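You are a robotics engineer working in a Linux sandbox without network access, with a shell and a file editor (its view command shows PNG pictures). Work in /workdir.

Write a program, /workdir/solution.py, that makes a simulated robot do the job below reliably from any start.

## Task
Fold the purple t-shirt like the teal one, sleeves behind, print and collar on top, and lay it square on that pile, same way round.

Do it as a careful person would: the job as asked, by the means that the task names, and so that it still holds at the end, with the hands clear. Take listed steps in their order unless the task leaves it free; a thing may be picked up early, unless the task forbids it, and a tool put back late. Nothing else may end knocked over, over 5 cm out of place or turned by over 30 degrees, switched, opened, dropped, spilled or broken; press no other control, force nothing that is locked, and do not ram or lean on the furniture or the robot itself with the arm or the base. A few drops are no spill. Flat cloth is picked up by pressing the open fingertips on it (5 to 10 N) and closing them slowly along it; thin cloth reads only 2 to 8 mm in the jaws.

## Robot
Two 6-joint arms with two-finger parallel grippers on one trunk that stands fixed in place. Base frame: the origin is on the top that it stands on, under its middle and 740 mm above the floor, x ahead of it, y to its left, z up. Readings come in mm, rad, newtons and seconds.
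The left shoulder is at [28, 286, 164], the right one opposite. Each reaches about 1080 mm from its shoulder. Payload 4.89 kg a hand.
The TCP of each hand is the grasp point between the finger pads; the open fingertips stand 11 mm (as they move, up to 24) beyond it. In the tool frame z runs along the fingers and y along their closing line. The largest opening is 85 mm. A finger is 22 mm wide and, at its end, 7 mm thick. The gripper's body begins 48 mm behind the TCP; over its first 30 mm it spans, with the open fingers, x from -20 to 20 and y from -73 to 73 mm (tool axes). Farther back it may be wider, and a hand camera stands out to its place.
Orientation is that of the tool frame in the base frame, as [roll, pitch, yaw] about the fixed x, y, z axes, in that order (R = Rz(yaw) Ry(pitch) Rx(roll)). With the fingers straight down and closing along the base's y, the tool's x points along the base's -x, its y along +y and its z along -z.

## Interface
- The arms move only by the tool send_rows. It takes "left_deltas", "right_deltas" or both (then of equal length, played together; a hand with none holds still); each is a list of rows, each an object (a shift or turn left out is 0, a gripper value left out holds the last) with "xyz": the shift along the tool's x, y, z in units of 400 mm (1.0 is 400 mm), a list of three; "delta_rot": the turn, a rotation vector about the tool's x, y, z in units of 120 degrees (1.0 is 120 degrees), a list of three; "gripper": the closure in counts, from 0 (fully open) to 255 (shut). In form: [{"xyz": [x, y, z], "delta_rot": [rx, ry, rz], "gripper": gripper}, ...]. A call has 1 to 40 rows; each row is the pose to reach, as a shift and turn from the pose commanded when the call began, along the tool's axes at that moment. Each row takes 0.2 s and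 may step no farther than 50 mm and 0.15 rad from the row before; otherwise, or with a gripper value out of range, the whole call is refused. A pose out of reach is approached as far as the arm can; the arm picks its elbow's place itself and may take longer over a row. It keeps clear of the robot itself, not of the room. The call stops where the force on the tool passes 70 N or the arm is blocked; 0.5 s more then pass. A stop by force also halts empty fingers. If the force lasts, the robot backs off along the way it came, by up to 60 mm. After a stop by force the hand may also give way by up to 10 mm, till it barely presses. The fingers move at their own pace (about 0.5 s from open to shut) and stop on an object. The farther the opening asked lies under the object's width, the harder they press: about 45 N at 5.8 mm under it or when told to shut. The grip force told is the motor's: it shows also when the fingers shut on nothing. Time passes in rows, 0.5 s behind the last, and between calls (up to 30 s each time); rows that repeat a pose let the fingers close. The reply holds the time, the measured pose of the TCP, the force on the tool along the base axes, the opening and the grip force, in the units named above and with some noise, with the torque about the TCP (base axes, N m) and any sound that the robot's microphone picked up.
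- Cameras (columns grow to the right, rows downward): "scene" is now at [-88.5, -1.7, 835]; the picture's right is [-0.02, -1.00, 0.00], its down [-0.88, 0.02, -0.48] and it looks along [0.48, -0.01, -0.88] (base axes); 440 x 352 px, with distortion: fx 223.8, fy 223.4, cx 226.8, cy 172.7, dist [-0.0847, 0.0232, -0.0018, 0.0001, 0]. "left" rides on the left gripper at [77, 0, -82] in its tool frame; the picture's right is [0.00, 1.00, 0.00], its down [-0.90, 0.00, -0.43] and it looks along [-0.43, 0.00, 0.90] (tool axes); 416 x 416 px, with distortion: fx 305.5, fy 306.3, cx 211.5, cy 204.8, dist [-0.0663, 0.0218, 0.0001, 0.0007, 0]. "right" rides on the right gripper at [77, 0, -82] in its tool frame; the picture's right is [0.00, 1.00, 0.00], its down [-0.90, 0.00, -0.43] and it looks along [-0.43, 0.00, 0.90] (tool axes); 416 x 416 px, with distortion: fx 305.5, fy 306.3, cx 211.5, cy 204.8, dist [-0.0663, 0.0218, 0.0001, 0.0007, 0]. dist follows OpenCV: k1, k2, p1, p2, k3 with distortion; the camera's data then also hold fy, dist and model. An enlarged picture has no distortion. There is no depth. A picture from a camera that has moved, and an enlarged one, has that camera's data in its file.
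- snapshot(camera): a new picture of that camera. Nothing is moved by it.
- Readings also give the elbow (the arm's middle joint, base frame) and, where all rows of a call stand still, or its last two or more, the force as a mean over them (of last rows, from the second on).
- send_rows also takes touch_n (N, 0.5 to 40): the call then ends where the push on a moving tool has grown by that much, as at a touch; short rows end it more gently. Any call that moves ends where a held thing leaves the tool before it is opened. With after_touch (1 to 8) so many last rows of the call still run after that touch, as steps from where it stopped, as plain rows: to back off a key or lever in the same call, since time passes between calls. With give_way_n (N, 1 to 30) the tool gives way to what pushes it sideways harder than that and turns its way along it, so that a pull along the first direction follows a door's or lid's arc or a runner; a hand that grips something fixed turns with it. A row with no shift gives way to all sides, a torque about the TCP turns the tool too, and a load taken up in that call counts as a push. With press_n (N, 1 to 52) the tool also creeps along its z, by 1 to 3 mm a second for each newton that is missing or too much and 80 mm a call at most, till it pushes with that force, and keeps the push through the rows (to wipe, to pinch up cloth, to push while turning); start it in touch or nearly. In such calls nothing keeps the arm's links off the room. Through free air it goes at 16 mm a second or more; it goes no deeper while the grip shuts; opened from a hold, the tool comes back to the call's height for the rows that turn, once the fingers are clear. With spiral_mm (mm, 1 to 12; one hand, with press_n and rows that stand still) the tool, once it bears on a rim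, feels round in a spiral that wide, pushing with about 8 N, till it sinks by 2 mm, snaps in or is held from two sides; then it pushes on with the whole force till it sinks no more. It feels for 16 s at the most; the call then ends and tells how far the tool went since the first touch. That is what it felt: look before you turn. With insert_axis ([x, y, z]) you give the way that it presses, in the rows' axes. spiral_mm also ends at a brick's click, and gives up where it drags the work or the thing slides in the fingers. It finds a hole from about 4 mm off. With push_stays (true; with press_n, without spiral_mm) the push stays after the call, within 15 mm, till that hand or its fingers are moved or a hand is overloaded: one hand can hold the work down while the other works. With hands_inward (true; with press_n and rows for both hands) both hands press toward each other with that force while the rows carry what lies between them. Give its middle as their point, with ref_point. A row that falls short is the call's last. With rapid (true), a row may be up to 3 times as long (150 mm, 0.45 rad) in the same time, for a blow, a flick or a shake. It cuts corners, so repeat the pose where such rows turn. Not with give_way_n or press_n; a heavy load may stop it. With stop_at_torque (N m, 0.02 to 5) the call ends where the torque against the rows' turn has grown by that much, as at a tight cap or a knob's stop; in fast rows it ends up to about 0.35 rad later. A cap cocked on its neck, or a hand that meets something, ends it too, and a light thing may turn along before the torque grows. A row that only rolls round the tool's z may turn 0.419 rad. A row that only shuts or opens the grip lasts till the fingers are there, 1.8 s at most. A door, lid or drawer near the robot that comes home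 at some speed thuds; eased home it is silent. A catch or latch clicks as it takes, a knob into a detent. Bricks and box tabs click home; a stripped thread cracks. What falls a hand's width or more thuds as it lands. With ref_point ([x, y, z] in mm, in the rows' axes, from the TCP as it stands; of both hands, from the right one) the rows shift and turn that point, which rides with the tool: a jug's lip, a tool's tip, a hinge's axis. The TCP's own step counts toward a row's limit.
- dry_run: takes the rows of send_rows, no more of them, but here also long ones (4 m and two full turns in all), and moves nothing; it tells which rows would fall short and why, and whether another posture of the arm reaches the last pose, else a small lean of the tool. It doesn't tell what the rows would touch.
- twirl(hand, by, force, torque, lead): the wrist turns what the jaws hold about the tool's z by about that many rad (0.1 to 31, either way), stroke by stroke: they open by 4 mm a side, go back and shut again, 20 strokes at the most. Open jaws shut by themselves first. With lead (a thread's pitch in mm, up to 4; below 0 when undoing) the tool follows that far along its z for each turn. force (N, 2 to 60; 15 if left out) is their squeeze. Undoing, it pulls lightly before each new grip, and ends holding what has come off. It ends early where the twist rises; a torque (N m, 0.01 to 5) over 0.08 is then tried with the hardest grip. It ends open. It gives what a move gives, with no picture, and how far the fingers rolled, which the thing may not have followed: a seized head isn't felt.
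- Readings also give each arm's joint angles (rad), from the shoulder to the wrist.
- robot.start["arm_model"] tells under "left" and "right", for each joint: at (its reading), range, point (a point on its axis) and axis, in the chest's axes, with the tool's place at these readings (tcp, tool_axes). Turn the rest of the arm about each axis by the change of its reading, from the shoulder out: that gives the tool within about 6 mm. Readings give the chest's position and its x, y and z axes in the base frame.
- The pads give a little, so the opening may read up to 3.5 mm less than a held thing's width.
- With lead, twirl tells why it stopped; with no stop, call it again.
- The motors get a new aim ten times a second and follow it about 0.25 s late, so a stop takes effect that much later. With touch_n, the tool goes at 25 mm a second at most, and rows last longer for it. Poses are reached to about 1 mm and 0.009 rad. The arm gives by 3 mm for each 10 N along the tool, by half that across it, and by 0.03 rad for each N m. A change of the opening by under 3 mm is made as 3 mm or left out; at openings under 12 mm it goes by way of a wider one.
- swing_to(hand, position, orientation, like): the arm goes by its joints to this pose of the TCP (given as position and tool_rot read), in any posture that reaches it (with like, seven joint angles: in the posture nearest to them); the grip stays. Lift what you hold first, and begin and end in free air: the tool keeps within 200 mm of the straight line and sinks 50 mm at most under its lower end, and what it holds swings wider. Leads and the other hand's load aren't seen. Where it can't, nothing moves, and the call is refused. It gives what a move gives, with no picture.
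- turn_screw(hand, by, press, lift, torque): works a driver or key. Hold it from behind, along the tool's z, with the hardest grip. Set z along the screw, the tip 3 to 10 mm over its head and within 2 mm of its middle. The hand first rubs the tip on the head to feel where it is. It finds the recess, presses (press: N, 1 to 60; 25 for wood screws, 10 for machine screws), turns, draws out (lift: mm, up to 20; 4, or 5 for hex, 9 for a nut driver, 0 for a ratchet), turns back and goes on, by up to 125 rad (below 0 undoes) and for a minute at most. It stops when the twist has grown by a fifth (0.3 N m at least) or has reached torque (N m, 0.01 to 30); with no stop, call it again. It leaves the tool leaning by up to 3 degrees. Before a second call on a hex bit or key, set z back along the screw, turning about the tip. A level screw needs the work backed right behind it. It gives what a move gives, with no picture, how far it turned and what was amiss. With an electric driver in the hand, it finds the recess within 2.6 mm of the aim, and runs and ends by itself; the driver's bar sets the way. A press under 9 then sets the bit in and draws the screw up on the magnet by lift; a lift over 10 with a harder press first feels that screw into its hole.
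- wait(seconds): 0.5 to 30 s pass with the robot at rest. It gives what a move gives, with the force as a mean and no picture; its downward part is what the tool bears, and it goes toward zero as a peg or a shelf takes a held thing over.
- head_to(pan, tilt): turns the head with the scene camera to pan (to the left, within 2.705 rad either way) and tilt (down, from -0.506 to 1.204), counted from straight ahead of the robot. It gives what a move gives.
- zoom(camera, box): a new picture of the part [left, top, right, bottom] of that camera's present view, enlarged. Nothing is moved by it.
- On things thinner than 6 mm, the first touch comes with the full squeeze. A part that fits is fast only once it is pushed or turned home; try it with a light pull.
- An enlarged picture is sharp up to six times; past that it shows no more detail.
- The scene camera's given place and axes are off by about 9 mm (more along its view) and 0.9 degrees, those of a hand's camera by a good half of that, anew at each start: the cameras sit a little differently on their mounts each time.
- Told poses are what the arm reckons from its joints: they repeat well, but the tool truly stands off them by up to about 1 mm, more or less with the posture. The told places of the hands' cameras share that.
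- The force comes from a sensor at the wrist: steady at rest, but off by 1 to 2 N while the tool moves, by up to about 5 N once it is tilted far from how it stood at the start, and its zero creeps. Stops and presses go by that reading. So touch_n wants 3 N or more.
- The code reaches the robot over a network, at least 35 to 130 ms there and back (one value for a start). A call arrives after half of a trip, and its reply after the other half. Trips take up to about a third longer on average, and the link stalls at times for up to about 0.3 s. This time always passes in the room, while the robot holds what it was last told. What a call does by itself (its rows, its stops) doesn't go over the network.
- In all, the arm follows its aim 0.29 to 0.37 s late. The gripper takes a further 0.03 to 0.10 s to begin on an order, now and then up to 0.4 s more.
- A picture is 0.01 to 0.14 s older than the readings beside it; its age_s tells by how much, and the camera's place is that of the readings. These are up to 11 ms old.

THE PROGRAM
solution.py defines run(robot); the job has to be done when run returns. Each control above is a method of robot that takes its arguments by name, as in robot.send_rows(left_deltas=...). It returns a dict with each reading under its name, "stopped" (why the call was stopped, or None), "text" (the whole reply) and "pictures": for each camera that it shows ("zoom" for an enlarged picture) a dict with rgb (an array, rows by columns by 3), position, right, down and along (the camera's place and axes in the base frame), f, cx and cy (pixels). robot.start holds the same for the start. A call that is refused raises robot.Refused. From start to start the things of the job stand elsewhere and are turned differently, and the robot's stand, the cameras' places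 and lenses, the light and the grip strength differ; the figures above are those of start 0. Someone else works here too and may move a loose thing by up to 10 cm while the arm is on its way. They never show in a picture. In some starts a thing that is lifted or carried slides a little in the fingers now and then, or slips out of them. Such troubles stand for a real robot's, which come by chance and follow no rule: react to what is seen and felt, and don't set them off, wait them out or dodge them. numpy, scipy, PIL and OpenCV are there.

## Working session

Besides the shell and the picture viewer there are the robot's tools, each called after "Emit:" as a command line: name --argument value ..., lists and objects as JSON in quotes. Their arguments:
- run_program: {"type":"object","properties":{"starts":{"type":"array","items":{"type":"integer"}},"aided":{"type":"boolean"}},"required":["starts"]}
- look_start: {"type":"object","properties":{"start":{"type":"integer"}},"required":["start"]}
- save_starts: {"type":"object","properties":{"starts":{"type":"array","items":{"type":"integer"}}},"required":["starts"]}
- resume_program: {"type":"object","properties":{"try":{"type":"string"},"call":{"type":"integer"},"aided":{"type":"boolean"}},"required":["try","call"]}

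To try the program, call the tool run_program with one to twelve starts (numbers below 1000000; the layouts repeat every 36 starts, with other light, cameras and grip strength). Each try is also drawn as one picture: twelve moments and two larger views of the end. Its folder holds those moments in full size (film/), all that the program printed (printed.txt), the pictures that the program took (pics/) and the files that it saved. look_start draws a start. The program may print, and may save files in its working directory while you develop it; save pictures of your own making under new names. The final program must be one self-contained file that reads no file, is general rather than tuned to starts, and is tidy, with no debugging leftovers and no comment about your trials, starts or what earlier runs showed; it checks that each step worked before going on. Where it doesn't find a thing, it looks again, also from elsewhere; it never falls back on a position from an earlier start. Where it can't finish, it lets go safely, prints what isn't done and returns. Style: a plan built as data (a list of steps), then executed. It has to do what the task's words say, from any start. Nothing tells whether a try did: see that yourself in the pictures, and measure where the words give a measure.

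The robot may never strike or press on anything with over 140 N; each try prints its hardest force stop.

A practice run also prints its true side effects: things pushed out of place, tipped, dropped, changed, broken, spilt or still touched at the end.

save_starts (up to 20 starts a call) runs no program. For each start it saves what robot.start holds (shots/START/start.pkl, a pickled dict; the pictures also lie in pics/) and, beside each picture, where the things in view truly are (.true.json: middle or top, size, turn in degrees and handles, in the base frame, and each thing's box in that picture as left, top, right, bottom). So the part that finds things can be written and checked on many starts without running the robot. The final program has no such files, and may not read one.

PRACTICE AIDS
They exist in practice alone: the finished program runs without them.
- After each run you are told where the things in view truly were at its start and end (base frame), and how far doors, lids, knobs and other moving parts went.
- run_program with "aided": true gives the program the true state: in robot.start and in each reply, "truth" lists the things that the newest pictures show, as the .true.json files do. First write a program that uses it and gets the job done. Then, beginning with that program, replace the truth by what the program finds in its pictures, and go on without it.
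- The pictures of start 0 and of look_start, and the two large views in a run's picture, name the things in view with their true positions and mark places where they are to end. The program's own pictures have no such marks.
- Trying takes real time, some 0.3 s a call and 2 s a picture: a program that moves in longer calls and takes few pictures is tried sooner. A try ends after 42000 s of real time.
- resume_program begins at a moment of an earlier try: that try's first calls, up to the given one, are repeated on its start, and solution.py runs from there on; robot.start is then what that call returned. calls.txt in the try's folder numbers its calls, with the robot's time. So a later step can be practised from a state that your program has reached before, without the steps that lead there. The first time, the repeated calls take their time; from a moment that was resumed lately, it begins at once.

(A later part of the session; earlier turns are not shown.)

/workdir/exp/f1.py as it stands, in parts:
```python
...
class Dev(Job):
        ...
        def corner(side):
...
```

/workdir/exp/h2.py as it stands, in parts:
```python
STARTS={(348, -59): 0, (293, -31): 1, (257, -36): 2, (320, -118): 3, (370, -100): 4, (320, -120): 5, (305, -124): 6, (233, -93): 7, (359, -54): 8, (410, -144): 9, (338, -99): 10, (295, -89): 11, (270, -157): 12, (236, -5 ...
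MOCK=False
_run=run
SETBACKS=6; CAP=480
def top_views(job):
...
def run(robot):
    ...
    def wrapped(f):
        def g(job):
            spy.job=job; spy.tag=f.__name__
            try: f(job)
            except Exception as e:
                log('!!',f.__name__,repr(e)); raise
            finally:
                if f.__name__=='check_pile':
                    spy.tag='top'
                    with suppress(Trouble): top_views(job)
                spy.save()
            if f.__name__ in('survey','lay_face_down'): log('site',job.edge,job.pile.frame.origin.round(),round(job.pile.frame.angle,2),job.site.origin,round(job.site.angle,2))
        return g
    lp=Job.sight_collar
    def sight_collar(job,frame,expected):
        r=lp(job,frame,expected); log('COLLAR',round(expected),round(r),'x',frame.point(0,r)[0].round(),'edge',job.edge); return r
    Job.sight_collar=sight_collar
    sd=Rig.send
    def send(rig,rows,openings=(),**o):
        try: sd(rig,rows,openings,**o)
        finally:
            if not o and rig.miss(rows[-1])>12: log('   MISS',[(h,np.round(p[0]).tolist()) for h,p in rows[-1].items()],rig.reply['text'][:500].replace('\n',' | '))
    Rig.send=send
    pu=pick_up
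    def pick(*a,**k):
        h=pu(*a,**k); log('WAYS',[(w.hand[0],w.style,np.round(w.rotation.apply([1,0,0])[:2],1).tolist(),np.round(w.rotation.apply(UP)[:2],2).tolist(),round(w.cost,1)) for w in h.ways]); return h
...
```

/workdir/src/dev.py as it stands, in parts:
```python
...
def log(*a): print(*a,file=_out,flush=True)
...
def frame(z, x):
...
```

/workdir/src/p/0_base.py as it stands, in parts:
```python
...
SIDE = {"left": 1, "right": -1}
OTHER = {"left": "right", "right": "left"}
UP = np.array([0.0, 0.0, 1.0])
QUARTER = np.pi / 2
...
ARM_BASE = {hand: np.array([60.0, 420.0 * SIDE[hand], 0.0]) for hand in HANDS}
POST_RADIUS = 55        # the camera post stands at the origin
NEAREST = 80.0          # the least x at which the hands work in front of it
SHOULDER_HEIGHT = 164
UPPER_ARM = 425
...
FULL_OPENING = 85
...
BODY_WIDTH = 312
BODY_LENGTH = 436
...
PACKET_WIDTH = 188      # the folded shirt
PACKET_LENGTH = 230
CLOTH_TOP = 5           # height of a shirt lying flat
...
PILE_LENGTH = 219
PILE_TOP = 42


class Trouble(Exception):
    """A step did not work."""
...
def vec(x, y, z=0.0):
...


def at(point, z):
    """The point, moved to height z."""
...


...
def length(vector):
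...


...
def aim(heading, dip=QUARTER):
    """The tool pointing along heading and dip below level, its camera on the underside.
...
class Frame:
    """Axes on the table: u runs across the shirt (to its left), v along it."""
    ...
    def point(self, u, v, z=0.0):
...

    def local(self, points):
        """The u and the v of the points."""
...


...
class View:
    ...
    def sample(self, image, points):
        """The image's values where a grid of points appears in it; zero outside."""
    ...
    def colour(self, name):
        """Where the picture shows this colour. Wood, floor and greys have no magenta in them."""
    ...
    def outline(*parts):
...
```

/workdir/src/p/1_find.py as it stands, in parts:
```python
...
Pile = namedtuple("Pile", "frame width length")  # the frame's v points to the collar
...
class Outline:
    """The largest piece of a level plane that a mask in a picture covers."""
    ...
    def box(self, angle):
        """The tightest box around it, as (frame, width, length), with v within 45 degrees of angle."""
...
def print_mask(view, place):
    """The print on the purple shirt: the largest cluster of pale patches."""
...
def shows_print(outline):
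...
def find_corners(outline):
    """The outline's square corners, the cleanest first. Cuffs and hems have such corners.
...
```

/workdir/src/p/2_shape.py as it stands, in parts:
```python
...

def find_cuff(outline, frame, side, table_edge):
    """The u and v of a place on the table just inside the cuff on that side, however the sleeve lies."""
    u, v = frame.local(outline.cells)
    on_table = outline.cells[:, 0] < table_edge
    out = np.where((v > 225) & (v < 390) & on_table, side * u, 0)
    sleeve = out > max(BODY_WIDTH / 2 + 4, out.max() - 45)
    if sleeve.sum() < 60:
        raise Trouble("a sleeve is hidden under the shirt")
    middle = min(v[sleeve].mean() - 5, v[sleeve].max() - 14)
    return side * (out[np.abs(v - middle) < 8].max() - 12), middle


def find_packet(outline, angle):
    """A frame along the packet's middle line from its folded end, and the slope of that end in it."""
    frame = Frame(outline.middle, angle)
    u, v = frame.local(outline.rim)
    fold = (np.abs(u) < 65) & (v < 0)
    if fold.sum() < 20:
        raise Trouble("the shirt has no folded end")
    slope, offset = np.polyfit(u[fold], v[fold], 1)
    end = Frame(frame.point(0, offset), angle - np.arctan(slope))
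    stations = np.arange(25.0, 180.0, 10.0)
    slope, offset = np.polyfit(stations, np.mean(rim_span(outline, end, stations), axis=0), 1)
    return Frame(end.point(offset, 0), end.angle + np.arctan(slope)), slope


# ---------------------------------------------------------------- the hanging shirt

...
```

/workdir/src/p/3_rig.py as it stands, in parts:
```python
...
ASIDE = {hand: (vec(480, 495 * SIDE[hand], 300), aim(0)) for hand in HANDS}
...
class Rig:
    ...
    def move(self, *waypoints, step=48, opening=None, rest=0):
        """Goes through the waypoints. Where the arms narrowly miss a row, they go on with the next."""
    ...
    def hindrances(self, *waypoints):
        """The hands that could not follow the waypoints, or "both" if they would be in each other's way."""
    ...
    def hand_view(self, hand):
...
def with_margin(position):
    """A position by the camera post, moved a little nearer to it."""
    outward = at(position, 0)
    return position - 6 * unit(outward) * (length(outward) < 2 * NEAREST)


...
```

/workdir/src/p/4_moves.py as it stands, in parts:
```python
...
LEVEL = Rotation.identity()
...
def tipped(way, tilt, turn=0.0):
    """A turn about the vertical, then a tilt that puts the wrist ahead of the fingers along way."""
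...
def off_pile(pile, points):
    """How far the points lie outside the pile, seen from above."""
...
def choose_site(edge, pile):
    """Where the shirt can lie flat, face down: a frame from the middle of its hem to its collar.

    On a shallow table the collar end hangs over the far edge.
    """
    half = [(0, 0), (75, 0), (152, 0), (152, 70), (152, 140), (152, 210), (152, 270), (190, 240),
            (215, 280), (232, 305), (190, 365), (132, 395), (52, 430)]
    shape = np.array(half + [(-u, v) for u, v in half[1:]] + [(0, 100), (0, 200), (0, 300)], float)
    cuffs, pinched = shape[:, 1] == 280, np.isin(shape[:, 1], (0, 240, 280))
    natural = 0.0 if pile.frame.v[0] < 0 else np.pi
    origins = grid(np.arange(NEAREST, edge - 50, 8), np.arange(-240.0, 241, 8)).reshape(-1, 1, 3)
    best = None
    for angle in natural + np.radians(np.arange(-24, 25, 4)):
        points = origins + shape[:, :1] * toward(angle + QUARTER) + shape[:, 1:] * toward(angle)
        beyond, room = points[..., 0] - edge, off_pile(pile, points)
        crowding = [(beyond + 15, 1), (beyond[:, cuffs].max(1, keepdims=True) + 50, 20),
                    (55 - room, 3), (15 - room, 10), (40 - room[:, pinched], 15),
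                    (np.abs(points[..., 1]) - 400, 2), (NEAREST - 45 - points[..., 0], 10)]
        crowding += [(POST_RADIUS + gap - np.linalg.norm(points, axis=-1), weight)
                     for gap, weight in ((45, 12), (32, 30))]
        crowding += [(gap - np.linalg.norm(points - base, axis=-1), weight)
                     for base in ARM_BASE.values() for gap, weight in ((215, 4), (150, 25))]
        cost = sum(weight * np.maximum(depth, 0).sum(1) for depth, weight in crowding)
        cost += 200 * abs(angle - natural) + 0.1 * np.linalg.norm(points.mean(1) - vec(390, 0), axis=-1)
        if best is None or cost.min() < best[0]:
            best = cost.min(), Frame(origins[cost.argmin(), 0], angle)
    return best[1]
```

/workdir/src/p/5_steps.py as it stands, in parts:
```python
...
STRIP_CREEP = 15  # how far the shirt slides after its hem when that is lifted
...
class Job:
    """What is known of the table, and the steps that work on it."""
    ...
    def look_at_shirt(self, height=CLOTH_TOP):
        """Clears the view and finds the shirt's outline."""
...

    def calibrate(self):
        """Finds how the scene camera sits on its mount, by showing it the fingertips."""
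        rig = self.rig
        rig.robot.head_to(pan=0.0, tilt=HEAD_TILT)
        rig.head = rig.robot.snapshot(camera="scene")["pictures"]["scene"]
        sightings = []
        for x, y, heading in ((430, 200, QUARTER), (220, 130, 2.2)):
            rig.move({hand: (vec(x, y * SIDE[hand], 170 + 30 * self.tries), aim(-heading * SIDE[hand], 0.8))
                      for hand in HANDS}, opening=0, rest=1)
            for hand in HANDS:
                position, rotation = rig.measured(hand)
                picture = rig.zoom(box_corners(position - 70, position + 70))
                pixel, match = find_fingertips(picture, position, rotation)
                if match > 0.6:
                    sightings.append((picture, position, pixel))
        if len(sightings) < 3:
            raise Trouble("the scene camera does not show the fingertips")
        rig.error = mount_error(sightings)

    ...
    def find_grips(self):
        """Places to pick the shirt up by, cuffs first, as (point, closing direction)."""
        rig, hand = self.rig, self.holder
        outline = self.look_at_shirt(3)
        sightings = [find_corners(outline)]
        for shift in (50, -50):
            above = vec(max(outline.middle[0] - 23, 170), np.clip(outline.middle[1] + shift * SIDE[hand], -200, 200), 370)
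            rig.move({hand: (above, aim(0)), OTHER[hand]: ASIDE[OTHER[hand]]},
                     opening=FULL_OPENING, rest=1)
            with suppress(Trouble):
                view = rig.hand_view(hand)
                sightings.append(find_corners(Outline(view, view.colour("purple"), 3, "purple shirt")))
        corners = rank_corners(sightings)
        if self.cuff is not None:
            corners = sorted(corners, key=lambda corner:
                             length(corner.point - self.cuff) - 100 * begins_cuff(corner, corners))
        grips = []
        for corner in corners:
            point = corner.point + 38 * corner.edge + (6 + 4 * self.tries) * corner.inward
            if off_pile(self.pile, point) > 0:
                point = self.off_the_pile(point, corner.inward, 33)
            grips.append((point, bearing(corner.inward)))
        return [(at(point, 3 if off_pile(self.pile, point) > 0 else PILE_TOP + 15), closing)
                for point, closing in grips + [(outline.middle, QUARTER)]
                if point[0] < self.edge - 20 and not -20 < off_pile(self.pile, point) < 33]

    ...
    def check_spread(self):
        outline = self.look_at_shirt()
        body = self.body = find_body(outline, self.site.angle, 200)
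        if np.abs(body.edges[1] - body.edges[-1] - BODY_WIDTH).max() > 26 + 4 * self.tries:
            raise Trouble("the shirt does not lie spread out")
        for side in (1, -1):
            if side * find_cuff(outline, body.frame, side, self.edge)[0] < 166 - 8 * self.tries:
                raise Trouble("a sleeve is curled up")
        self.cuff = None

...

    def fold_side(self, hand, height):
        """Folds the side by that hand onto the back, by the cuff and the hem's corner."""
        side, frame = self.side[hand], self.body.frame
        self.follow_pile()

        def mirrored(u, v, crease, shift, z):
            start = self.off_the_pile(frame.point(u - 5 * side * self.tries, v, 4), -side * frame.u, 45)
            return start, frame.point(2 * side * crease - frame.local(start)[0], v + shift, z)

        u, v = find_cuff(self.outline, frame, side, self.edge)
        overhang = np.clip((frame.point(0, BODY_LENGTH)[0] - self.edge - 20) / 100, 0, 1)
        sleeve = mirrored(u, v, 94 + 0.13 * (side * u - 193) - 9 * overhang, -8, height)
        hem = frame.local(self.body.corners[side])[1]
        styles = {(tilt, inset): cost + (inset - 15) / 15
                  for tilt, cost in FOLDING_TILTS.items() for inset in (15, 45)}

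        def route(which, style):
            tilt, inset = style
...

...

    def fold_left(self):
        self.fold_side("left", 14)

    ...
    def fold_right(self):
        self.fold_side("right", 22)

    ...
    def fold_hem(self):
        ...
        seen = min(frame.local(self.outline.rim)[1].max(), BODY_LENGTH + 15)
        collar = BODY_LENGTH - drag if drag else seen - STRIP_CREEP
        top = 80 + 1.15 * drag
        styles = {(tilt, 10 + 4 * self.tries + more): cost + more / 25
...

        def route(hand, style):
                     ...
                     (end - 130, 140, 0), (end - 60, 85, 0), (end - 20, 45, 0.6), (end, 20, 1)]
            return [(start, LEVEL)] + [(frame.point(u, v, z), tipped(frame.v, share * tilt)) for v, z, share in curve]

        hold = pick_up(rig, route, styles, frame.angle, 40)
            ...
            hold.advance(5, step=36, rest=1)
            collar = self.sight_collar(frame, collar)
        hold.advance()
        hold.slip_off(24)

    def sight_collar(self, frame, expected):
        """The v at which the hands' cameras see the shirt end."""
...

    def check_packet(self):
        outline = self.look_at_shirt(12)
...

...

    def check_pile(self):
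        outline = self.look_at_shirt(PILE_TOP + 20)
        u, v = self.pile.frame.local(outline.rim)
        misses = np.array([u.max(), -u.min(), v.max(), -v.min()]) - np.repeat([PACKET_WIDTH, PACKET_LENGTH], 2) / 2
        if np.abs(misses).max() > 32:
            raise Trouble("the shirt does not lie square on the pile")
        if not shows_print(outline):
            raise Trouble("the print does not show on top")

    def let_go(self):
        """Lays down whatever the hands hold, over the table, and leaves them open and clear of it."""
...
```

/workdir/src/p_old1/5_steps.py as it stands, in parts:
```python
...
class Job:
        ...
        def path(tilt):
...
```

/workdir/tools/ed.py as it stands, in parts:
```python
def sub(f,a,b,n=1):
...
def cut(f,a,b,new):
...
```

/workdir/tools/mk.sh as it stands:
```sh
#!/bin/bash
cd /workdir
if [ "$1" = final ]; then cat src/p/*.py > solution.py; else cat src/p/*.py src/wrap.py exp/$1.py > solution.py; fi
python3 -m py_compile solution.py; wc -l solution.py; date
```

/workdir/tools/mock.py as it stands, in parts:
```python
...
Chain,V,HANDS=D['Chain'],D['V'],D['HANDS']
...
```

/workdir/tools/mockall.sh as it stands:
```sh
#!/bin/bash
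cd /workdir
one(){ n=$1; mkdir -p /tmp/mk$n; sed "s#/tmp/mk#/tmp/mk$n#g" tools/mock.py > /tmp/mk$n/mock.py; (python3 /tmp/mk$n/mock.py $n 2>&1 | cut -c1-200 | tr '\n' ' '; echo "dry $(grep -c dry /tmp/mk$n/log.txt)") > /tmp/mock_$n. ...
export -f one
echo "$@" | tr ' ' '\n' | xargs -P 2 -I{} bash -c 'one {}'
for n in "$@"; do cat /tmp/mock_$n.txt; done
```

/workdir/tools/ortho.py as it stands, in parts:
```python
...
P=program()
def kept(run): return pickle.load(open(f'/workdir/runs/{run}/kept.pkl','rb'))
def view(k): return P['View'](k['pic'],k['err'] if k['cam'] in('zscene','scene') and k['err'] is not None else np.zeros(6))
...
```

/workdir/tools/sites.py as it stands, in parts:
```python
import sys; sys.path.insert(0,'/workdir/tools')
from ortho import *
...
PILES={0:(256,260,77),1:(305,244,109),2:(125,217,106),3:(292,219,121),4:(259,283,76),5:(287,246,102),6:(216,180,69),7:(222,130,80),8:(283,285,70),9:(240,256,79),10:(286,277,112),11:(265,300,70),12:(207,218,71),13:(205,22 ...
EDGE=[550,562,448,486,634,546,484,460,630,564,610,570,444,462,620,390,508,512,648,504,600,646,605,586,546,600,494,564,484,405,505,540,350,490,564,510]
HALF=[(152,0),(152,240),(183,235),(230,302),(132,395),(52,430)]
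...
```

View /workdir/runs/028_start68/film.png

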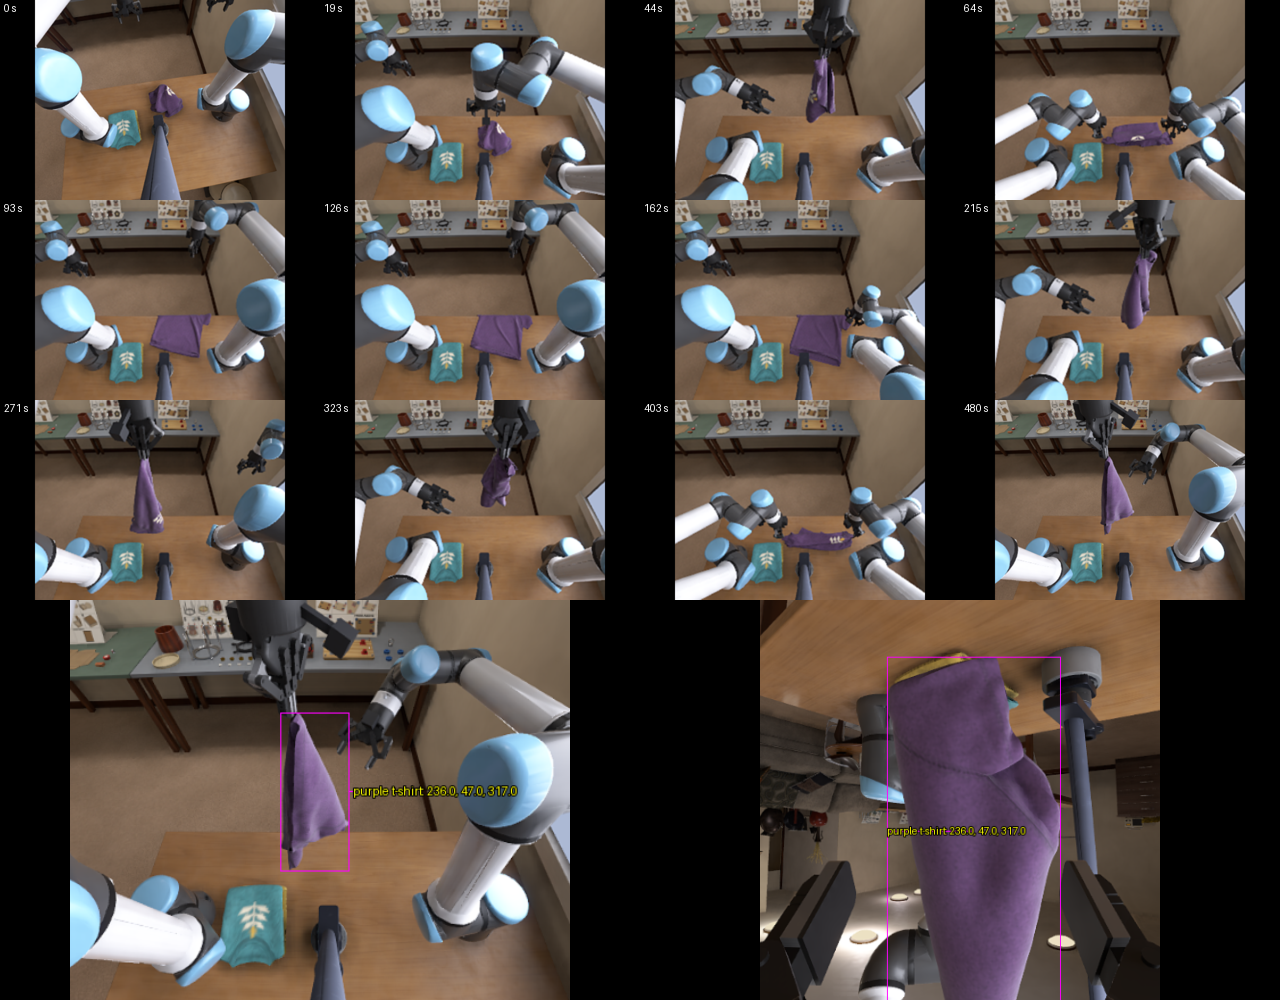

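```bash
cd /workdir; cat > /tmp/e.py <<'E'
import sys; sys.path.insert(0,'/workdir/tools')
from ed import *
sub('4_moves.py','((45, 12), (32, 30))','((45, 12), (17, 40))')
sub('4_moves.py','+ 50, 20),','+ 50, 30),')
sub('4_moves.py','np.arange(NEAREST, edge - 50, 8)','np.arange(POST_RADIUS + 9.0, edge - 50, 8)')
sub('4_moves.py','(NEAREST - 45 - points[..., 0], 10)','(35 - points[..., 0], 10)')
sub('0_base.py','NEAREST = 80.0          # the least x at which the hands work in front of it\n','')
sub('3_rig.py','(length(outward) < 2 * NEAREST)','(length(outward) < 3 * POST_RADIUS)')

# a sleeve over the edge
cut('2_shape.py','def find_cuff','def find_packet','''def find_cuff(outline, frame, side, table_edge):
    """The u and v of a place on the table just inside the cuff on that side, however the sleeve lies.

    For a sleeve that hangs over the table's edge, it is a place by the armpit.
    """
    u, v = frame.local(outline.cells)
    on_table = outline.cells[:, 0] < table_edge
    out = np.where((v > 225) & (v < 390) & on_table, side * u, 0)
    sleeve = out > max(BODY_WIDTH / 2 + 4, out.max() - 45)
    if sleeve.sum() < 60:
        if not sleeve_overhangs(frame, side, table_edge):
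            raise Trouble("a sleeve is hidden under the shirt")
        return side * (BODY_WIDTH / 2 - 13), v[on_table & (side * u > BODY_WIDTH / 2 - 30)].max(initial=225) - 20
    middle = min(v[sleeve].mean() - 5, v[sleeve].max() - 14)
    return side * (out[np.abs(v - middle) < 8].max() - 12), middle


def sleeve_overhangs(frame, side, table_edge):
    return frame.point(side * 230, 295)[0] > table_edge


''')
sub('5_steps.py','''            if side * find_cuff(outline, body.frame, side, self.edge)[0] < 166 - 8 * self.tries:
''','''            reach = side * find_cuff(outline, body.frame, side, self.edge)[0]
            if reach < 166 - 8 * self.tries and not (self.tries and sleeve_overhangs(body.frame, side, self.edge)):
''')
E
python3 /tmp/e.py; grep -n NEAREST src/p/*; python3 - <<'E'
import sys; sys.path.insert(0,'/workdir/tools')
from sites import *
import glob
old={}; exec(''.join(open(f).read() for f in sorted(glob.glob('/workdir/src/p_old7/*.py'))),old)
for n in range(36):
    x,y,a=PILES[n]; pile=Pile(Frame(vec(x,y),np.radians(a+90)),180,220); s=[]
    for f in (old['choose_site'],choose_site):
        S=f(EDGE[n],pile); pts=np.array([S.point(u,v) for u,v in HALF+[(-u,v) for u,v in HALF]])
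        s+=[f' | {S.origin[0]:4.0f} {S.origin[1]:5.0f} {np.degrees(S.angle):4.0f} gap {off_pile(pile,pts).min():3.0f} over {S.point(0,436)[0]-EDGE[n]:4.0f} base {min(np.linalg.norm(pts-b,axis=1).min() for b in ARM_BASE.values()):4.0f}']
    if s[0]!=s[1]: print(n,EDGE[n],*s)
E
grep -h COLLAR runs/02[5-8]*/log.txt | head -40
```

```text
1 562  |  104   -56   -8 gap  60 over  -26 base  215  |   96   -56   -8 gap  58 over  -34 base  214
2 448  |   88   -56   -8 gap  23 over   72 base  214  |  104   -80    0 gap  44 over   92 base  193
3 486  |   88   -48  -16 gap  81 over   21 base  226  |   88   -56  -12 gap  67 over   28 base  215
6 484  |   88   -56  -16 gap  25 over   23 base  218  |   80   -72  -16 gap  43 over   15 base  203
13 462  |   88   -56  -12 gap  33 over   52 base  215  |   88   -64  -12 gap  41 over   52 base  207
15 390  |   88   -56   -8 gap  41 over  130 base  214  |   64  -112    0 gap  48 over  110 base  156
17 512  |   88   -48   -8 gap 105 over    8 base  222  |   96   -48    0 gap  57 over   20 base  223
29 405  |   88   -56   -8 gap  63 over  115 base  214  |   64   -88   -4 gap  47 over   94 base  180
30 505  |   88   -48  -16 gap  44 over    2 base  226  |   88   -56  -16 gap  51 over    2 base  218
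32 350  |   80   -56  -12 gap  37 over  156 base  216  |   72   -72    0 gap  47 over  158 base  196
35 510  |   88   -56  -16 gap  44 over   -3 base  218  |   80   -64  -16 gap  54 over  -11 base  211
COLLAR 359 361 x 429.0 edge 446.0
COLLAR 346 357 x 442.0 edge 450.0
COLLAR 296 302 x 387.0 edge 400.0
COLLAR 398 407 x 489.0 edge 500.0
COLLAR 342 346 x 433.0 edge 448.0
COLLAR 402 398 x 472.0 edge 496.0
COLLAR 297 291 x 375.0 edge 400.0
COLLAR 402 396 x 472.0 edge 498.0
COLLAR 414 420 x 484.0 edge 498.0
COLLAR 416 403 x 469.0 edge 500.0
COLLAR 326 329 x 431.0 edge 448.0
COLLAR 413 412 x 480.0 edge 500.0
COLLAR 400 406 x 482.0 edge 496.0
COLLAR 289 276 x 368.0 edge 400.0
COLLAR 405 407 x 482.0 edge 500.0
COLLAR 409 414 x 486.0 edge 500.0
COLLAR 284 281 x 376.0 edge 398.0
COLLAR 399 401 x 480.0 edge 498.0
COLLAR 396 379 x 461.0 edge 498.0
COLLAR 347 357 x 438.0 edge 448.0
COLLAR 315 322 x 435.0 edge 448.0
COLLAR 351 360 x 438.0 edge 448.0
COLLAR 302 295 x 374.0 edge 400.0
```

```bash
cd /workdir; cat > tools/fin.py <<'E'
import sys; sys.path.insert(0,'/workdir/tools')
from ortho import *
import glob,os
for d in sorted(sum([glob.glob(f'/workdir/runs/{r}_start*') for r in sys.argv[1].split(',')],[])):
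    name=d.split('/')[-1]
    if not os.path.exists(d+'/kept.pkl'): continue
    K=kept(name); T_=[k for k in K if k['tag']=='top']
    if not T_: continue
    T=[t for kk in K for nm,t in kk['things'].items() if 'teal' in nm][-1]; F=P['Frame'](np.array(T['centre']),np.radians(T['yaw']+90))
    s=f'{name:13s} neck {F.local(np.array(T_[-1]["truth"]["neck"]))[0]:4.0f}'
    for k,z in ((T_[-1],57),([k for k in K if k['tag']=='check_pile'][-1],62)):
        v=view(k); o=P['Outline'](v,v.colour('purple'),z,'s'); f,w,l=o.box(F.angle)
        u,vv=F.local(o.rim); miss=np.abs(np.array([u.max(),-u.min(),vv.max(),-vv.min()])-[94.5,94.5,114.5,114.5]).max()
        st=np.arange(-85,66,5.); lo,hi=P['rim_span'](o,F,st)
        out=max((e-np.polyval(np.polyfit(st,e,1),st)).max() for e in (hi,-lo))
        cu,cv=f.local(o.cells); core=o.area/(w*l)
        pts=o.GRID[v.sample(P['print_mask'](v,o.middle),o.GRID+np.array([0,0,75.]))>0.5]; pu,pv=f.local(pts); top=pv>np.percentile(pv,80)
        s+=f' | {w:4.0f}x{l:4.0f} turn {np.degrees(P["wrap"](f.angle-F.angle)):3.0f} fill {core:.2f} miss {miss:3.0f} out {out:3.0f} {max(u.max()-np.median(hi),np.median(lo)-u.min()):3.0f} print {pu.mean():4.0f} top {pu[top].mean():4.0f}'
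    print(s)
E
python3 tools/fin.py 025,026,027,028
```

```text
025_start12   neck  -14 |  210x 237 turn  -1 fill 0.86 miss  20 out   3  12 print  -16 top  -17 |  205x 240 turn   2 fill 0.86 miss  24 out   3  10 print  -15 top  -15
025_start13   neck   -3 |  206x 248 turn  -0 fill 0.87 miss  19 out  10  12 print   -7 top   -8 |  203x 254 turn  -0 fill 0.84 miss  19 out   9  10 print   -9 top   -9
025_start15   neck   -5 |  195x 243 turn   1 fill 0.88 miss  16 out   3   8 print  -10 top  -10 |  204x 248 turn   0 fill 0.84 miss  21 out   3  17 print  -16 top  -14
025_start16   neck   -7 |  203x 236 turn   2 fill 0.88 miss   9 out   3   3 print    2 top   -0 |  204x 246 turn   3 fill 0.88 miss  12 out   3   5 print    1 top   -3
025_start2    neck  -10 |  190x 228 turn   4 fill 0.86 miss  10 out   6  11 print   -6 top   -6 |  180x 233 turn   8 fill 0.83 miss  13 out  14  12 print   -5 top   -7
025_start21   neck  -32 |  211x 230 turn  -4 fill 0.87 miss  12 out   5   5 print  -17 top  -19 |  212x 236 turn  -3 fill 0.84 miss  18 out   5   7 print  -16 top  -20
025_start33   neck  -13 |  202x 241 turn  -0 fill 0.89 miss  15 out   2   8 print   -5 top   -5 |  190x 272 turn   9 fill 0.78 miss  24 out   7  18 print  -10 top   -9
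025_start35   neck  -22 |  205x 249 turn  -4 fill 0.85 miss  15 out   9   9 print   -2 top   -3 |  203x 259 turn  -2 fill 0.85 miss  17 out   9  13 print   -4 top   -6
025_start6    neck  -17 |  211x 235 turn  -3 fill 0.87 miss  17 out   2   7 print   -6 top   -7 |  213x 242 turn  -0 fill 0.87 miss  13 out   3   5 print   -5 top   -6
025_start7    neck   -8 |  210x 233 turn  -2 fill 0.87 miss  11 out   5   8 print  -12 top  -12 |  207x 240 turn  -0 fill 0.86 miss  13 out   4  11 print  -13 top  -11
026_start10   neck   -2 |  202x 238 turn   1 fill 0.89 miss   8 out   3   6 print    9 top    6 |  198x 246 turn   2 fill 0.89 miss  21 out   4   7 print    9 top    6
026_start11   neck  -12 |  206x 225 turn   2 fill 0.88 miss  14 out   2   5 print   -8 top  -10 |  216x 227 turn   1 fill 0.86 miss  20 out   4  12 print   -7 top  -12
026_start17   neck  -18 |  210x 243 turn   2 fill 0.86 miss  14 out   6   4 print   -8 top  -10 |  217x 251 turn  -5 fill 0.85 miss  28 out   4   5 print   -9 top  -10
026_start18   neck   16 |  230x 223 turn  -6 fill 0.83 miss  33 out  12  11 print    4 top    3 |  225x 219 turn  -7 fill 0.82 miss  25 out  12  13 print    5 top    5
026_start21   neck    0 |  199x 215 turn   3 fill 0.89 miss  13 out   5   4 print    0 top   -1 |  203x 216 turn   6 fill 0.88 miss  19 out   5   3 print    3 top   -0
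026_start22   neck    4 |  194x 236 turn   2 fill 0.92 miss  11 out   3   3 print   -2 top   -3 |  199x 248 turn   3 fill 0.90 miss  21 out   4   7 print   -3 top   -5
026_start23   neck   -3 |  202x 226 turn   3 fill 0.90 miss   8 out   4   7 print    1 top   -1 |  201x 236 turn   4 fill 0.89 miss  12 out   4  11 print    2 top   -1
026_start28   neck  -16 |  208x 244 turn  -1 fill 0.90 miss  11 out   2   4 print   -7 top   -8 |  216x 245 turn   1 fill 0.88 miss  19 out   3  11 print   -9 top   -9
026_start29   neck   -2 |  207x 233 turn  -0 fill 0.85 miss  15 out   5  15 print    0 top   -1 |  198x 236 turn   2 fill 0.86 miss   8 out   5  11 print    1 top   -2
026_start4    neck   16 |  204x 235 turn   5 fill 0.88 miss  16 out   4   4 print    9 top    8 |  199x 242 turn   5 fill 0.87 miss  14 out   5   9 print    6 top    7
026_start8    neck    6 |  215x 230 turn   2 fill 0.87 miss  19 out   5  10 print   18 top   18 |  215x 237 turn   2 fill 0.85 miss  14 out   6  10 print   17 top   18
027_start18   neck   -3 |  212x 220 turn   0 fill 0.87 miss  13 out   2   9 print   10 top    8 |  206x 221 turn   1 fill 0.85 miss  18 out   3   6 print   12 top    9
027_start19   neck   17 |  191x 241 turn   2 fill 0.89 miss  10 out   2   3 print    8 top    9 |  210x 247 turn   1 fill 0.88 miss  15 out   4   4 print   11 top   13
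027_start36   neck   -8 |  208x 248 turn   1 fill 0.88 miss  15 out   4   6 print   -4 top   -6 |  210x 248 turn   0 fill 0.86 miss  17 out   4  12 print   -9 top   -9
027_start37   neck    6 |  194x 241 turn   2 fill 0.88 miss  10 out   3   5 print   -2 top   -4 |  193x 255 turn   2 fill 0.89 miss  22 out   3   6 print   -2 top   -2
027_start39   neck   -5 |  193x 244 turn  -1 fill 0.91 miss  13 out   2   4 print    3 top    1 |  187x 252 turn  -0 fill 0.92 miss  14 out   3   6 print    3 top    2
027_start41   neck  -19 |  194x 243 turn   0 fill 0.89 miss  10 out   3   3 print   -6 top   -9 |  194x 254 turn  -1 fill 0.88 miss  19 out   3   4 print   -5 top   -5
027_start45   neck   -6 |  192x 231 turn   2 fill 0.91 miss   8 out   2   4 print   -6 top   -8 |  196x 238 turn   3 fill 0.88 miss  10 out   3   8 print   -4 top   -6
027_start60   neck  -10 |  197x 235 turn   3 fill 0.86 miss  13 out   8  10 print    2 top    1 |  199x 245 turn   5 fill 0.86 miss  11 out   7   9 print    1 top    1
027_start61   neck    7 |  210x 245 turn   5 fill 0.88 miss  22 out   9  11 print   -1 top   -1 |  210x 257 turn   3 fill 0.86 miss  25 out  11  16 print   -4 top   -2
027_start63   neck   -4 |  204x 228 turn   1 fill 0.85 miss  15 out   9  13 print    4 top    1 |  205x 238 turn   3 fill 0.85 miss  15 out   9  14 print    4 top    2
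027_start67   neck   -8 |  198x 237 turn  -0 fill 0.90 miss  15 out   3   4 print   -1 top   -2 |  195x 245 turn  -0 fill 0.91 miss  15 out   2   3 print   -0 top   -3
027_start70   neck   -8 |  195x 231 turn   3 fill 0.89 miss   9 out   4   5 print   -2 top   -2 |  203x 232 turn   4 fill 0.89 miss  14 out   4   8 print   -2 top   -4
028_start101  neck   -4 |  190x 230 turn  -3 fill 0.90 miss   6 out   3   8 print   -5 top   -3 |  198x 248 turn  -1 fill 0.87 miss  16 out   4  10 print   -4 top   -4
028_start50   neck   19 |  202x 246 turn   4 fill 0.89 miss  16 out   2   3 print   11 top   10 |  193x 249 turn   5 fill 0.91 miss  14 out   2  11 print   12 top   14
028_start56   neck    8 |  194x 249 turn   1 fill 0.89 miss  13 out   5   5 print    5 top    3 |  202x 271 turn   3 fill 0.86 miss  24 out   5  12 print   -2 top   -4
028_start62   neck   -7 |  196x 243 turn  -1 fill 0.92 miss  15 out   2   3 print   -0 top   -0 |  202x 226 turn  -1 fill 0.84 miss   8 out   3  10 print   -3 top   -2
028_start66   neck    0 |  206x 224 turn   5 fill 0.89 miss  13 out   3   5 print    4 top    3 |  217x 223 turn   5 fill 0.88 miss  14 out   3   2 print    6 top    4
028_start74   neck    1 |  195x 246 turn  -1 fill 0.82 miss  12 out   8   7 print   -3 top   -5 |  182x 248 turn   8 fill 0.82 miss  11 out  14   7 print   -8 top   -9
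028_start79   neck   27 |  209x 242 turn   7 fill 0.81 miss  20 out  19  10 print   21 top   20 |  206x 255 turn   8 fill 0.82 miss  22 out  16  15 print   20 top   20
028_start84   neck  -28 |  209x 242 turn   0 fill 0.85 miss  13 out   9  11 print  -23 top  -24 |  211x 241 turn   2 fill 0.85 miss  19 out  10  10 print  -25 top  -26
028_start87   neck   -9 |  211x 237 turn   1 fill 0.83 miss  23 out   6   6 print   -3 top   -8 |  207x 243 turn   7 fill 0.82 miss  19 out   7  17 print    2 top    1
028_start90   neck   21 |  217x 234 turn  -1 fill 0.89 miss  19 out   3   4 print   12 top   13 |  216x 236 turn   4 fill 0.87 miss  20 out   3   4 print   17 top   18
028_start93   neck  -14 |  207x 235 turn  -2 fill 0.88 miss  10 out   2   3 print   -5 top   -6 |  203x 223 turn  -2 fill 0.88 miss  17 out   3   3 print   -6 top   -7
```

```bash
cd /workdir; python3 - <<'E'
import sys; sys.path.insert(0,'/workdir/tools')
from ortho import *
import glob,os
first=True
for d in sorted(glob.glob('/workdir/runs/02[5-8]_start*')):
    name=d.split('/')[-1]
    if not os.path.exists(d+'/kept.pkl'): continue
    K=kept(name); T_=[k for k in K if k['tag']=='top']
    if not T_: continue
    T=[t for kk in K for nm,t in kk['things'].items() if 'teal' in nm][-1]; F=P['Frame'](np.array(T['centre']),np.radians(T['yaw']+90)); t=T_[-1]['truth']
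    if first: print(T); print(t); first=False
    C=np.array([F.local(np.array(q)) for q in t['corners']])
    print(name,np.round(C).astype(int).tolist(),t.get('size'),t['top_z'])
E
```

```text
{'name': 'folded teal t-shirt', 'centre': [207.0, 218.0, 31.0], 'size': [189.0, 229.0, 21.0], 'yaw': 71.0, 'tilt': 0, 'foot_top_z': [21.0, 42.0]}
{'name': 'purple t-shirt', 'centre': [225.0, 209.0, 57.0], 'corners': [[123.0, 320.0, 46.0], [101.0, 137.0, 54.0], [277.0, 101.0, 62.0], [339.0, 262.0, 61.0]], 'top_z': 84.0, 'own_corners': [[103.0, 155.0, 49.0], [170.0, 278.0, 44.0], [255.0, 239.0, 50.0], [160.0, 228.0, 48.0]], 'lies_open': 0.3, 'neck': [107.0, 267.0, 43.0]}
025_start12 [[-69, 113], [111, 74], [88, -104], [-85, -110]] None 84.0
025_start13 [[-80, -106], [-57, 132], [85, 106], [80, -108]] None 82.0
025_start15 [[-80, -104], [-81, 110], [101, 94], [78, -107]] None 88.0
025_start16 [[-87, -100], [-95, 98], [70, 95], [83, -110]] None 82.0
025_start2 [[-92, -95], [-69, 82], [98, 69], [82, -110]] None 89.0
025_start21 [[-85, 113], [93, 78], [95, -91], [-89, -113]] None 91.0
025_start33 [[-88, 106], [95, 109], [82, -94], [-90, -106]] None 80.0
025_start35 [[-76, 122], [76, 112], [84, -110], [-86, -112]] None 88.0
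025_start6 [[-103, 88], [103, 87], [85, -114], [-85, -104]] None 81.0
025_start7 [[-63, 116], [100, 80], [79, -112], [-96, -85]] None 83.0
026_start10 [[-87, -97], [-96, 93], [87, 97], [89, -102]] None 82.0
026_start11 [[-92, 86], [98, 65], [81, -109], [-88, -107]] None 81.0
026_start17 [[-86, -109], [-94, 100], [80, 111], [86, -109]] None 80.0
026_start18 [[-106, 57], [88, 93], [87, -109], [-94, -117]] None 84.0
026_start21 [[-49, 100], [89, 75], [86, -118], [-95, -110]] None 82.0
026_start22 [[-74, 109], [102, 95], [85, -110], [-87, -104]] None 81.0
026_start23 [[-91, -102], [-89, 91], [93, 78], [85, -108]] None 79.0
026_start28 [[-92, 101], [92, 99], [91, -103], [-90, -100]] None 82.0
026_start29 [[-83, -102], [-96, 76], [95, 82], [79, -106]] None 85.0
026_start4 [[-80, 91], [99, 78], [84, -115], [-90, -109]] None 81.0
026_start8 [[-104, 70], [95, 95], [90, -110], [-93, -103]] None 81.0
027_start18 [[-114, 72], [90, 88], [84, -103], [-85, -116]] None 80.0
027_start19 [[-89, 98], [97, 100], [84, -103], [-89, -100]] None 84.0
027_start36 [[-86, 106], [92, 103], [90, -100], [-80, -108]] None 82.0
027_start37 [[-94, -99], [-82, 105], [61, 117], [83, -111]] None 81.0
027_start39 [[-87, -114], [-80, 101], [84, 104], [84, -108]] None 80.0
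027_start41 [[-85, -112], [-73, 127], [89, 103], [75, -105]] None 82.0
027_start45 [[-62, 107], [86, 82], [84, -110], [-91, -116]] None 79.0
027_start60 [[-89, -98], [-63, 118], [80, 96], [79, -110]] None 83.0
027_start61 [[-90, 111], [95, 106], [81, -111], [-83, -99]] None 85.0
027_start63 [[-92, -95], [-87, 89], [66, 101], [85, -114]] None 85.0
027_start67 [[-88, -101], [-97, 97], [87, 98], [83, -105]] None 78.0
027_start70 [[-86, 98], [88, 80], [89, -111], [-88, -104]] None 81.0
028_start101 [[-95, 97], [94, 105], [89, -100], [-76, -111]] None 91.0
028_start50 [[-87, 95], [90, 101], [88, -108], [-92, -104]] None 82.0
028_start56 [[-86, -113], [-67, 107], [84, 107], [85, -117]] None 86.0
028_start62 [[-81, 102], [92, 99], [85, -108], [-88, -108]] None 83.0
028_start66 [[-96, 95], [101, 74], [85, -115], [-90, -103]] None 79.0
028_start74 [[-78, -104], [-77, 99], [51, 119], [76, -119]] None 83.0
028_start79 [[-97, -99], [-29, 131], [100, 89], [81, -114]] None 83.0
028_start84 [[-84, 112], [88, 87], [91, -105], [-95, -101]] None 84.0
028_start87 [[-63, -104], [-65, 107], [98, 70], [87, -114]] None 94.0
028_start90 [[-99, 83], [100, 88], [93, -118], [-89, -112]] None 84.0
028_start93 [[-93, 86], [85, 90], [92, -107], [-81, -107]] None 86.0
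```

```bash
cd /workdir; cat > /tmp/e.py <<'E'
import sys; sys.path.insert(0,'/workdir/tools')
from ed import *
# crease asymmetry
sub('5_steps.py','    def fold_side(self, hand, height):\n        """Folds the side by that hand onto the back, by the cuff and the hem\'s corner."""',
 '    def fold_side(self, hand, height, bias):\n        """Folds the side by that hand onto the back, by the cuff and the hem\'s corner.\n\n        The first fold tugs the shoulders along; bias moves the sleeve\'s crease out to make up for that.\n        """')
sub('5_steps.py','        sleeve = mirrored(u, v, 94 + 0.13 * (side * u - 193) - 9 * overhang, -8, height)\n',
 '        crease = PACKET_WIDTH / 2 + 0.13 * (side * u - 193) + bias + (bias - 9) * overhang\n        sleeve = mirrored(u, v, crease, -8, height)\n')
sub('5_steps.py','self.fold_side("left", 14)','self.fold_side("left", height=14, bias=3)')
sub('5_steps.py','self.fold_side("right", 22)','self.fold_side("right", height=22, bias=-4)')
# shoulders
sub('5_steps.py','''        collar = BODY_LENGTH - drag if drag else seen - STRIP_CREEP
''','''        middle, collar = 0, BODY_LENGTH - drag if drag else seen - STRIP_CREEP
''')
sub('5_steps.py','''            return [(start, LEVEL)] + [(frame.point(u, v, z), tipped(frame.v, share * tilt)) for v, z, share in curve]
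''','''            return [(start, LEVEL)] + [(frame.point(u + middle, v, z), tipped(frame.v, share * tilt))
                                       for v, z, share in curve]
''')
sub('5_steps.py','            collar = self.sight_collar(frame, collar)\n','            middle, collar = self.sight_shoulders(frame, collar)\n')
cut('5_steps.py','    def sight_collar','    def check_packet','''    def sight_shoulders(self, frame, expected):
        """The u of the shoulders' middle and the v of the collar, as the hands' cameras see them."""
        rims = {}
        for hand in HANDS:
            with suppress(Trouble):
                rims[self.side[hand]] = frame.local(self.look_from_hand(hand, CLOTH_TOP).rim)
        collar = max((v[np.abs(u) < 75].max(initial=0) for u, v in rims.values()), default=expected)
        collar = np.clip(collar, expected - 40, expected + 60)
        flanks = [side * (side * u[np.abs(v - collar + 55) < 20]).max(initial=0) for side, (u, v) in rims.items()]
        both_seen = len(flanks) == 2 and abs(np.ptp(flanks) - PACKET_WIDTH) < 45
        return np.clip(np.mean(flanks), -25, 25) if both_seen else 0, collar

''')
sub('5_steps.py','''    def calibrate(self):''','''    def look_from_hand(self, hand, height):
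        view = self.rig.hand_view(hand)
        return Outline(view, view.colour("purple"), height, "purple shirt")

    def look_down_on_pile(self):
        """The shirt's outline on the pile, from right above it."""
        rig, above = self.rig, at(self.pile.frame.origin, 400)
        hand = "left" if above[1] > 0 else "right"
        for shift in (vec(70, 0), vec(150, -60 * SIDE[hand])):
            waypoint = {hand: (above + shift, aim(0, QUARTER + 0.3)), OTHER[hand]: ASIDE[OTHER[hand]]}
            if not rig.hindrances(waypoint):
                rig.move(waypoint, opening=FULL_OPENING, rest=1)
                return self.look_from_hand(hand, PILE_TOP + 15)
        return self.look_at_shirt(PILE_TOP + 20)

    def calibrate(self):''')
sub('5_steps.py','''                view = rig.hand_view(hand)
                sightings.append(find_corners(Outline(view, view.colour("purple"), 3, "purple shirt")))
''','''                sightings.append(find_corners(self.look_from_hand(hand, 3)))
''')
cut('5_steps.py','    def check_pile','    def let_go','''    def check_pile(self):
        """What seems amiss from the head may be a trick of the slanting view, so a hand looks again."""
        try:
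            check_neat(self.look_at_shirt(PILE_TOP + 20), self.pile, self.tries)
        except Trouble:
            check_neat(self.look_down_on_pile(), self.pile, self.tries)

''')
sub('2_shape.py','''# ---------------------------------------------------------------- the hanging shirt''','''def check_neat(outline, pile, leniency):
    """Checks that the outline is that of a square packet on the pile, with its print in the middle."""
    u, v = pile.frame.local(outline.rim)
    misses = np.array([u.max(), -u.min(), v.max(), -v.min()]) - np.repeat([PACKET_WIDTH, PACKET_LENGTH], 2) / 2
    if np.abs(misses).max() > 27 + 4 * leniency:
        raise Trouble("the shirt does not lie square on the pile")
    frame, width, depth = outline.box(pile.frame.angle)
    if outline.area < (0.835 - 0.02 * leniency) * width * depth:
        raise Trouble("the shirt is not folded square")
    design = outline.view.sample(print_mask(outline.view, outline.middle), outline.GRID + PACKET_TOP * UP) > 0.5
    if not (design.any() and shows_print(outline)):
        raise Trouble("the print does not show on top")
    if abs(frame.local(outline.GRID[design])[0].mean()) > 21 + 5 * leniency:
        raise Trouble("the print is not in the middle")


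# ---------------------------------------------------------------- the hanging shirt''')
sub('0_base.py','PILE_TOP = 42\n','PILE_TOP = 42\nPACKET_TOP = 75         # when it lies on the pile\n')
E
python3 /tmp/e.py; python3 - <<'E'
import re
s=open('/workdir/exp/h2.py').read()
s=s.replace('SETBACKS=6; CAP=480','SETBACKS=8; CAP=720')
s=s.replace('''    lp=Job.sight_collar
    def sight_collar(job,frame,expected):
        r=lp(job,frame,expected); log('COLLAR',round(expected),round(r),'x',frame.point(0,r)[0].round(),'edge',job.edge); return r
    Job.sight_collar=sight_collar
''','''    lp=Job.sight_shoulders
    def sight_shoulders(job,frame,expected):
        r=lp(job,frame,expected); log('COLLAR',round(expected),np.round(r),'edge',job.edge); return r
    Job.sight_shoulders=sight_shoulders
''')
s=s.replace('''            try: f(job)
''','''            try:
                f(job)
                if f.__name__=='check_pile' and FORCE and job.edge>520 and not job.tries: raise Trouble('forced')
''')
s=s.replace('MOCK=False','MOCK=False; FORCE=True')
s=re.sub(r'STARTS=.*\n','',s)
open('/workdir/exp/h3.py','w').write(s)
E
python3 - <<'E'
import sys; sys.path.insert(0,'/workdir/tools')
from ortho import *
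import glob,os
for d in sorted(glob.glob('/workdir/runs/02[5-8]_start*')):
    name=d.split('/')[-1]
    if not os.path.exists(d+'/kept.pkl'): continue
    K=kept(name); T_=[k for k in K if k['tag']=='top']
    if not T_: continue
    T=[t for kk in K for nm,t in kk['things'].items() if 'teal' in nm][-1]; F=P['Frame'](np.array(T['centre']),np.radians(T['yaw']+90)); r=[]
    for k,z in (([k for k in K if k['tag']=='check_pile'][-1],62),(T_[-1],57)):
        v=view(k)
        try: P['check_neat'](P['Outline'](v,v.colour('purple'),z,'s'),P['Pile'](F,0,0),0); r.append('ok')
        except P['Trouble'] as e: r.append(str(e))
    if r!=['ok','ok']: print(name,r)
E
sed -n 80,140p tools/mock.py
```

```text
025_start2 ['the shirt is not folded square', 'ok']
025_start33 ['the shirt is not folded square', 'ok']
026_start17 ['the shirt does not lie square on the pile', 'ok']
026_start18 ['the shirt is not folded square', 'the shirt does not lie square on the pile']
028_start74 ['the shirt is not folded square', 'the shirt is not folded square']
028_start79 ['the shirt is not folded square', 'the shirt is not folded square']
028_start84 ['the print is not in the middle', 'the print is not in the middle']
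028_start87 ['the shirt is not folded square', 'the shirt is not folded square']
    def snapshot(s,camera):
        c=s.head
        if camera!='scene':
            p,r=s.pose[camera]; c=dict(position=p+r.apply([77,0,-82]),right=r.apply([0,1,0]),down=r.apply([-.9,0,-.43]),along=r.apply([-.43,0,.9]),f=260,cx=220,cy=176)
        return s.rep(pictures={camera:s.draw(c)})
    def zoom(s,camera,box):
        assert box[2]>box[0] and box[3]>box[1]
        k=min(440/(box[2]-box[0]),352/(box[3]-box[1])); p=dict(s.head)
        p['f']=224*k; p['cx']=220+(220-(box[0]+box[2])/2)*k; p['cy']=176+(176-(box[1]+box[3])/2)*k
        return s.rep(pictures={'zoom':s.draw(p)})
    def __getattr__(s,a): return lambda **k: s.rep()
if __name__=='__main__':
    for n in sys.argv[1:]:
        g={'__name__':'sol'}; exec(open('/workdir/solution.py').read(),g); g['MOCK']=True; g['MOCK_START']=int(n); m=Mock(int(n),g); g['run'](m); print(n,'t',round(m.t))
```

```bash
cd /workdir; tools/mk.sh h3; sed -i 's/FORCE=True/FORCE=False/' solution.py; time tools/mockall.sh 0 2 7 15 29 32 6 35 18; tools/mk.sh h3
```

```text
1465 solution.py
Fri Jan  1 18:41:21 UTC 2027
The purple t-shirt lies folded on the pile. 0 t 130 dry 1
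The purple t-shirt lies folded on the pile. 2 t 134 dry 1
The purple t-shirt lies folded on the pile. 7 t 132 dry 1
The purple t-shirt lies folded on the pile. 15 t 135 dry 0
The purple t-shirt lies folded on the pile. 29 t 134 dry 0
The purple t-shirt lies folded on the pile. 32 t 135 dry 0
The purple t-shirt lies folded on the pile. 6 t 138 dry 1
The purple t-shirt lies folded on the pile. 35 t 130 dry 1
The purple t-shirt lies folded on the pile. 18 t 131 dry 0
1465 solution.py
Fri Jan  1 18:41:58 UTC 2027
real	0m36.796s
user	1m2.046s
sys	0m3.958s
```

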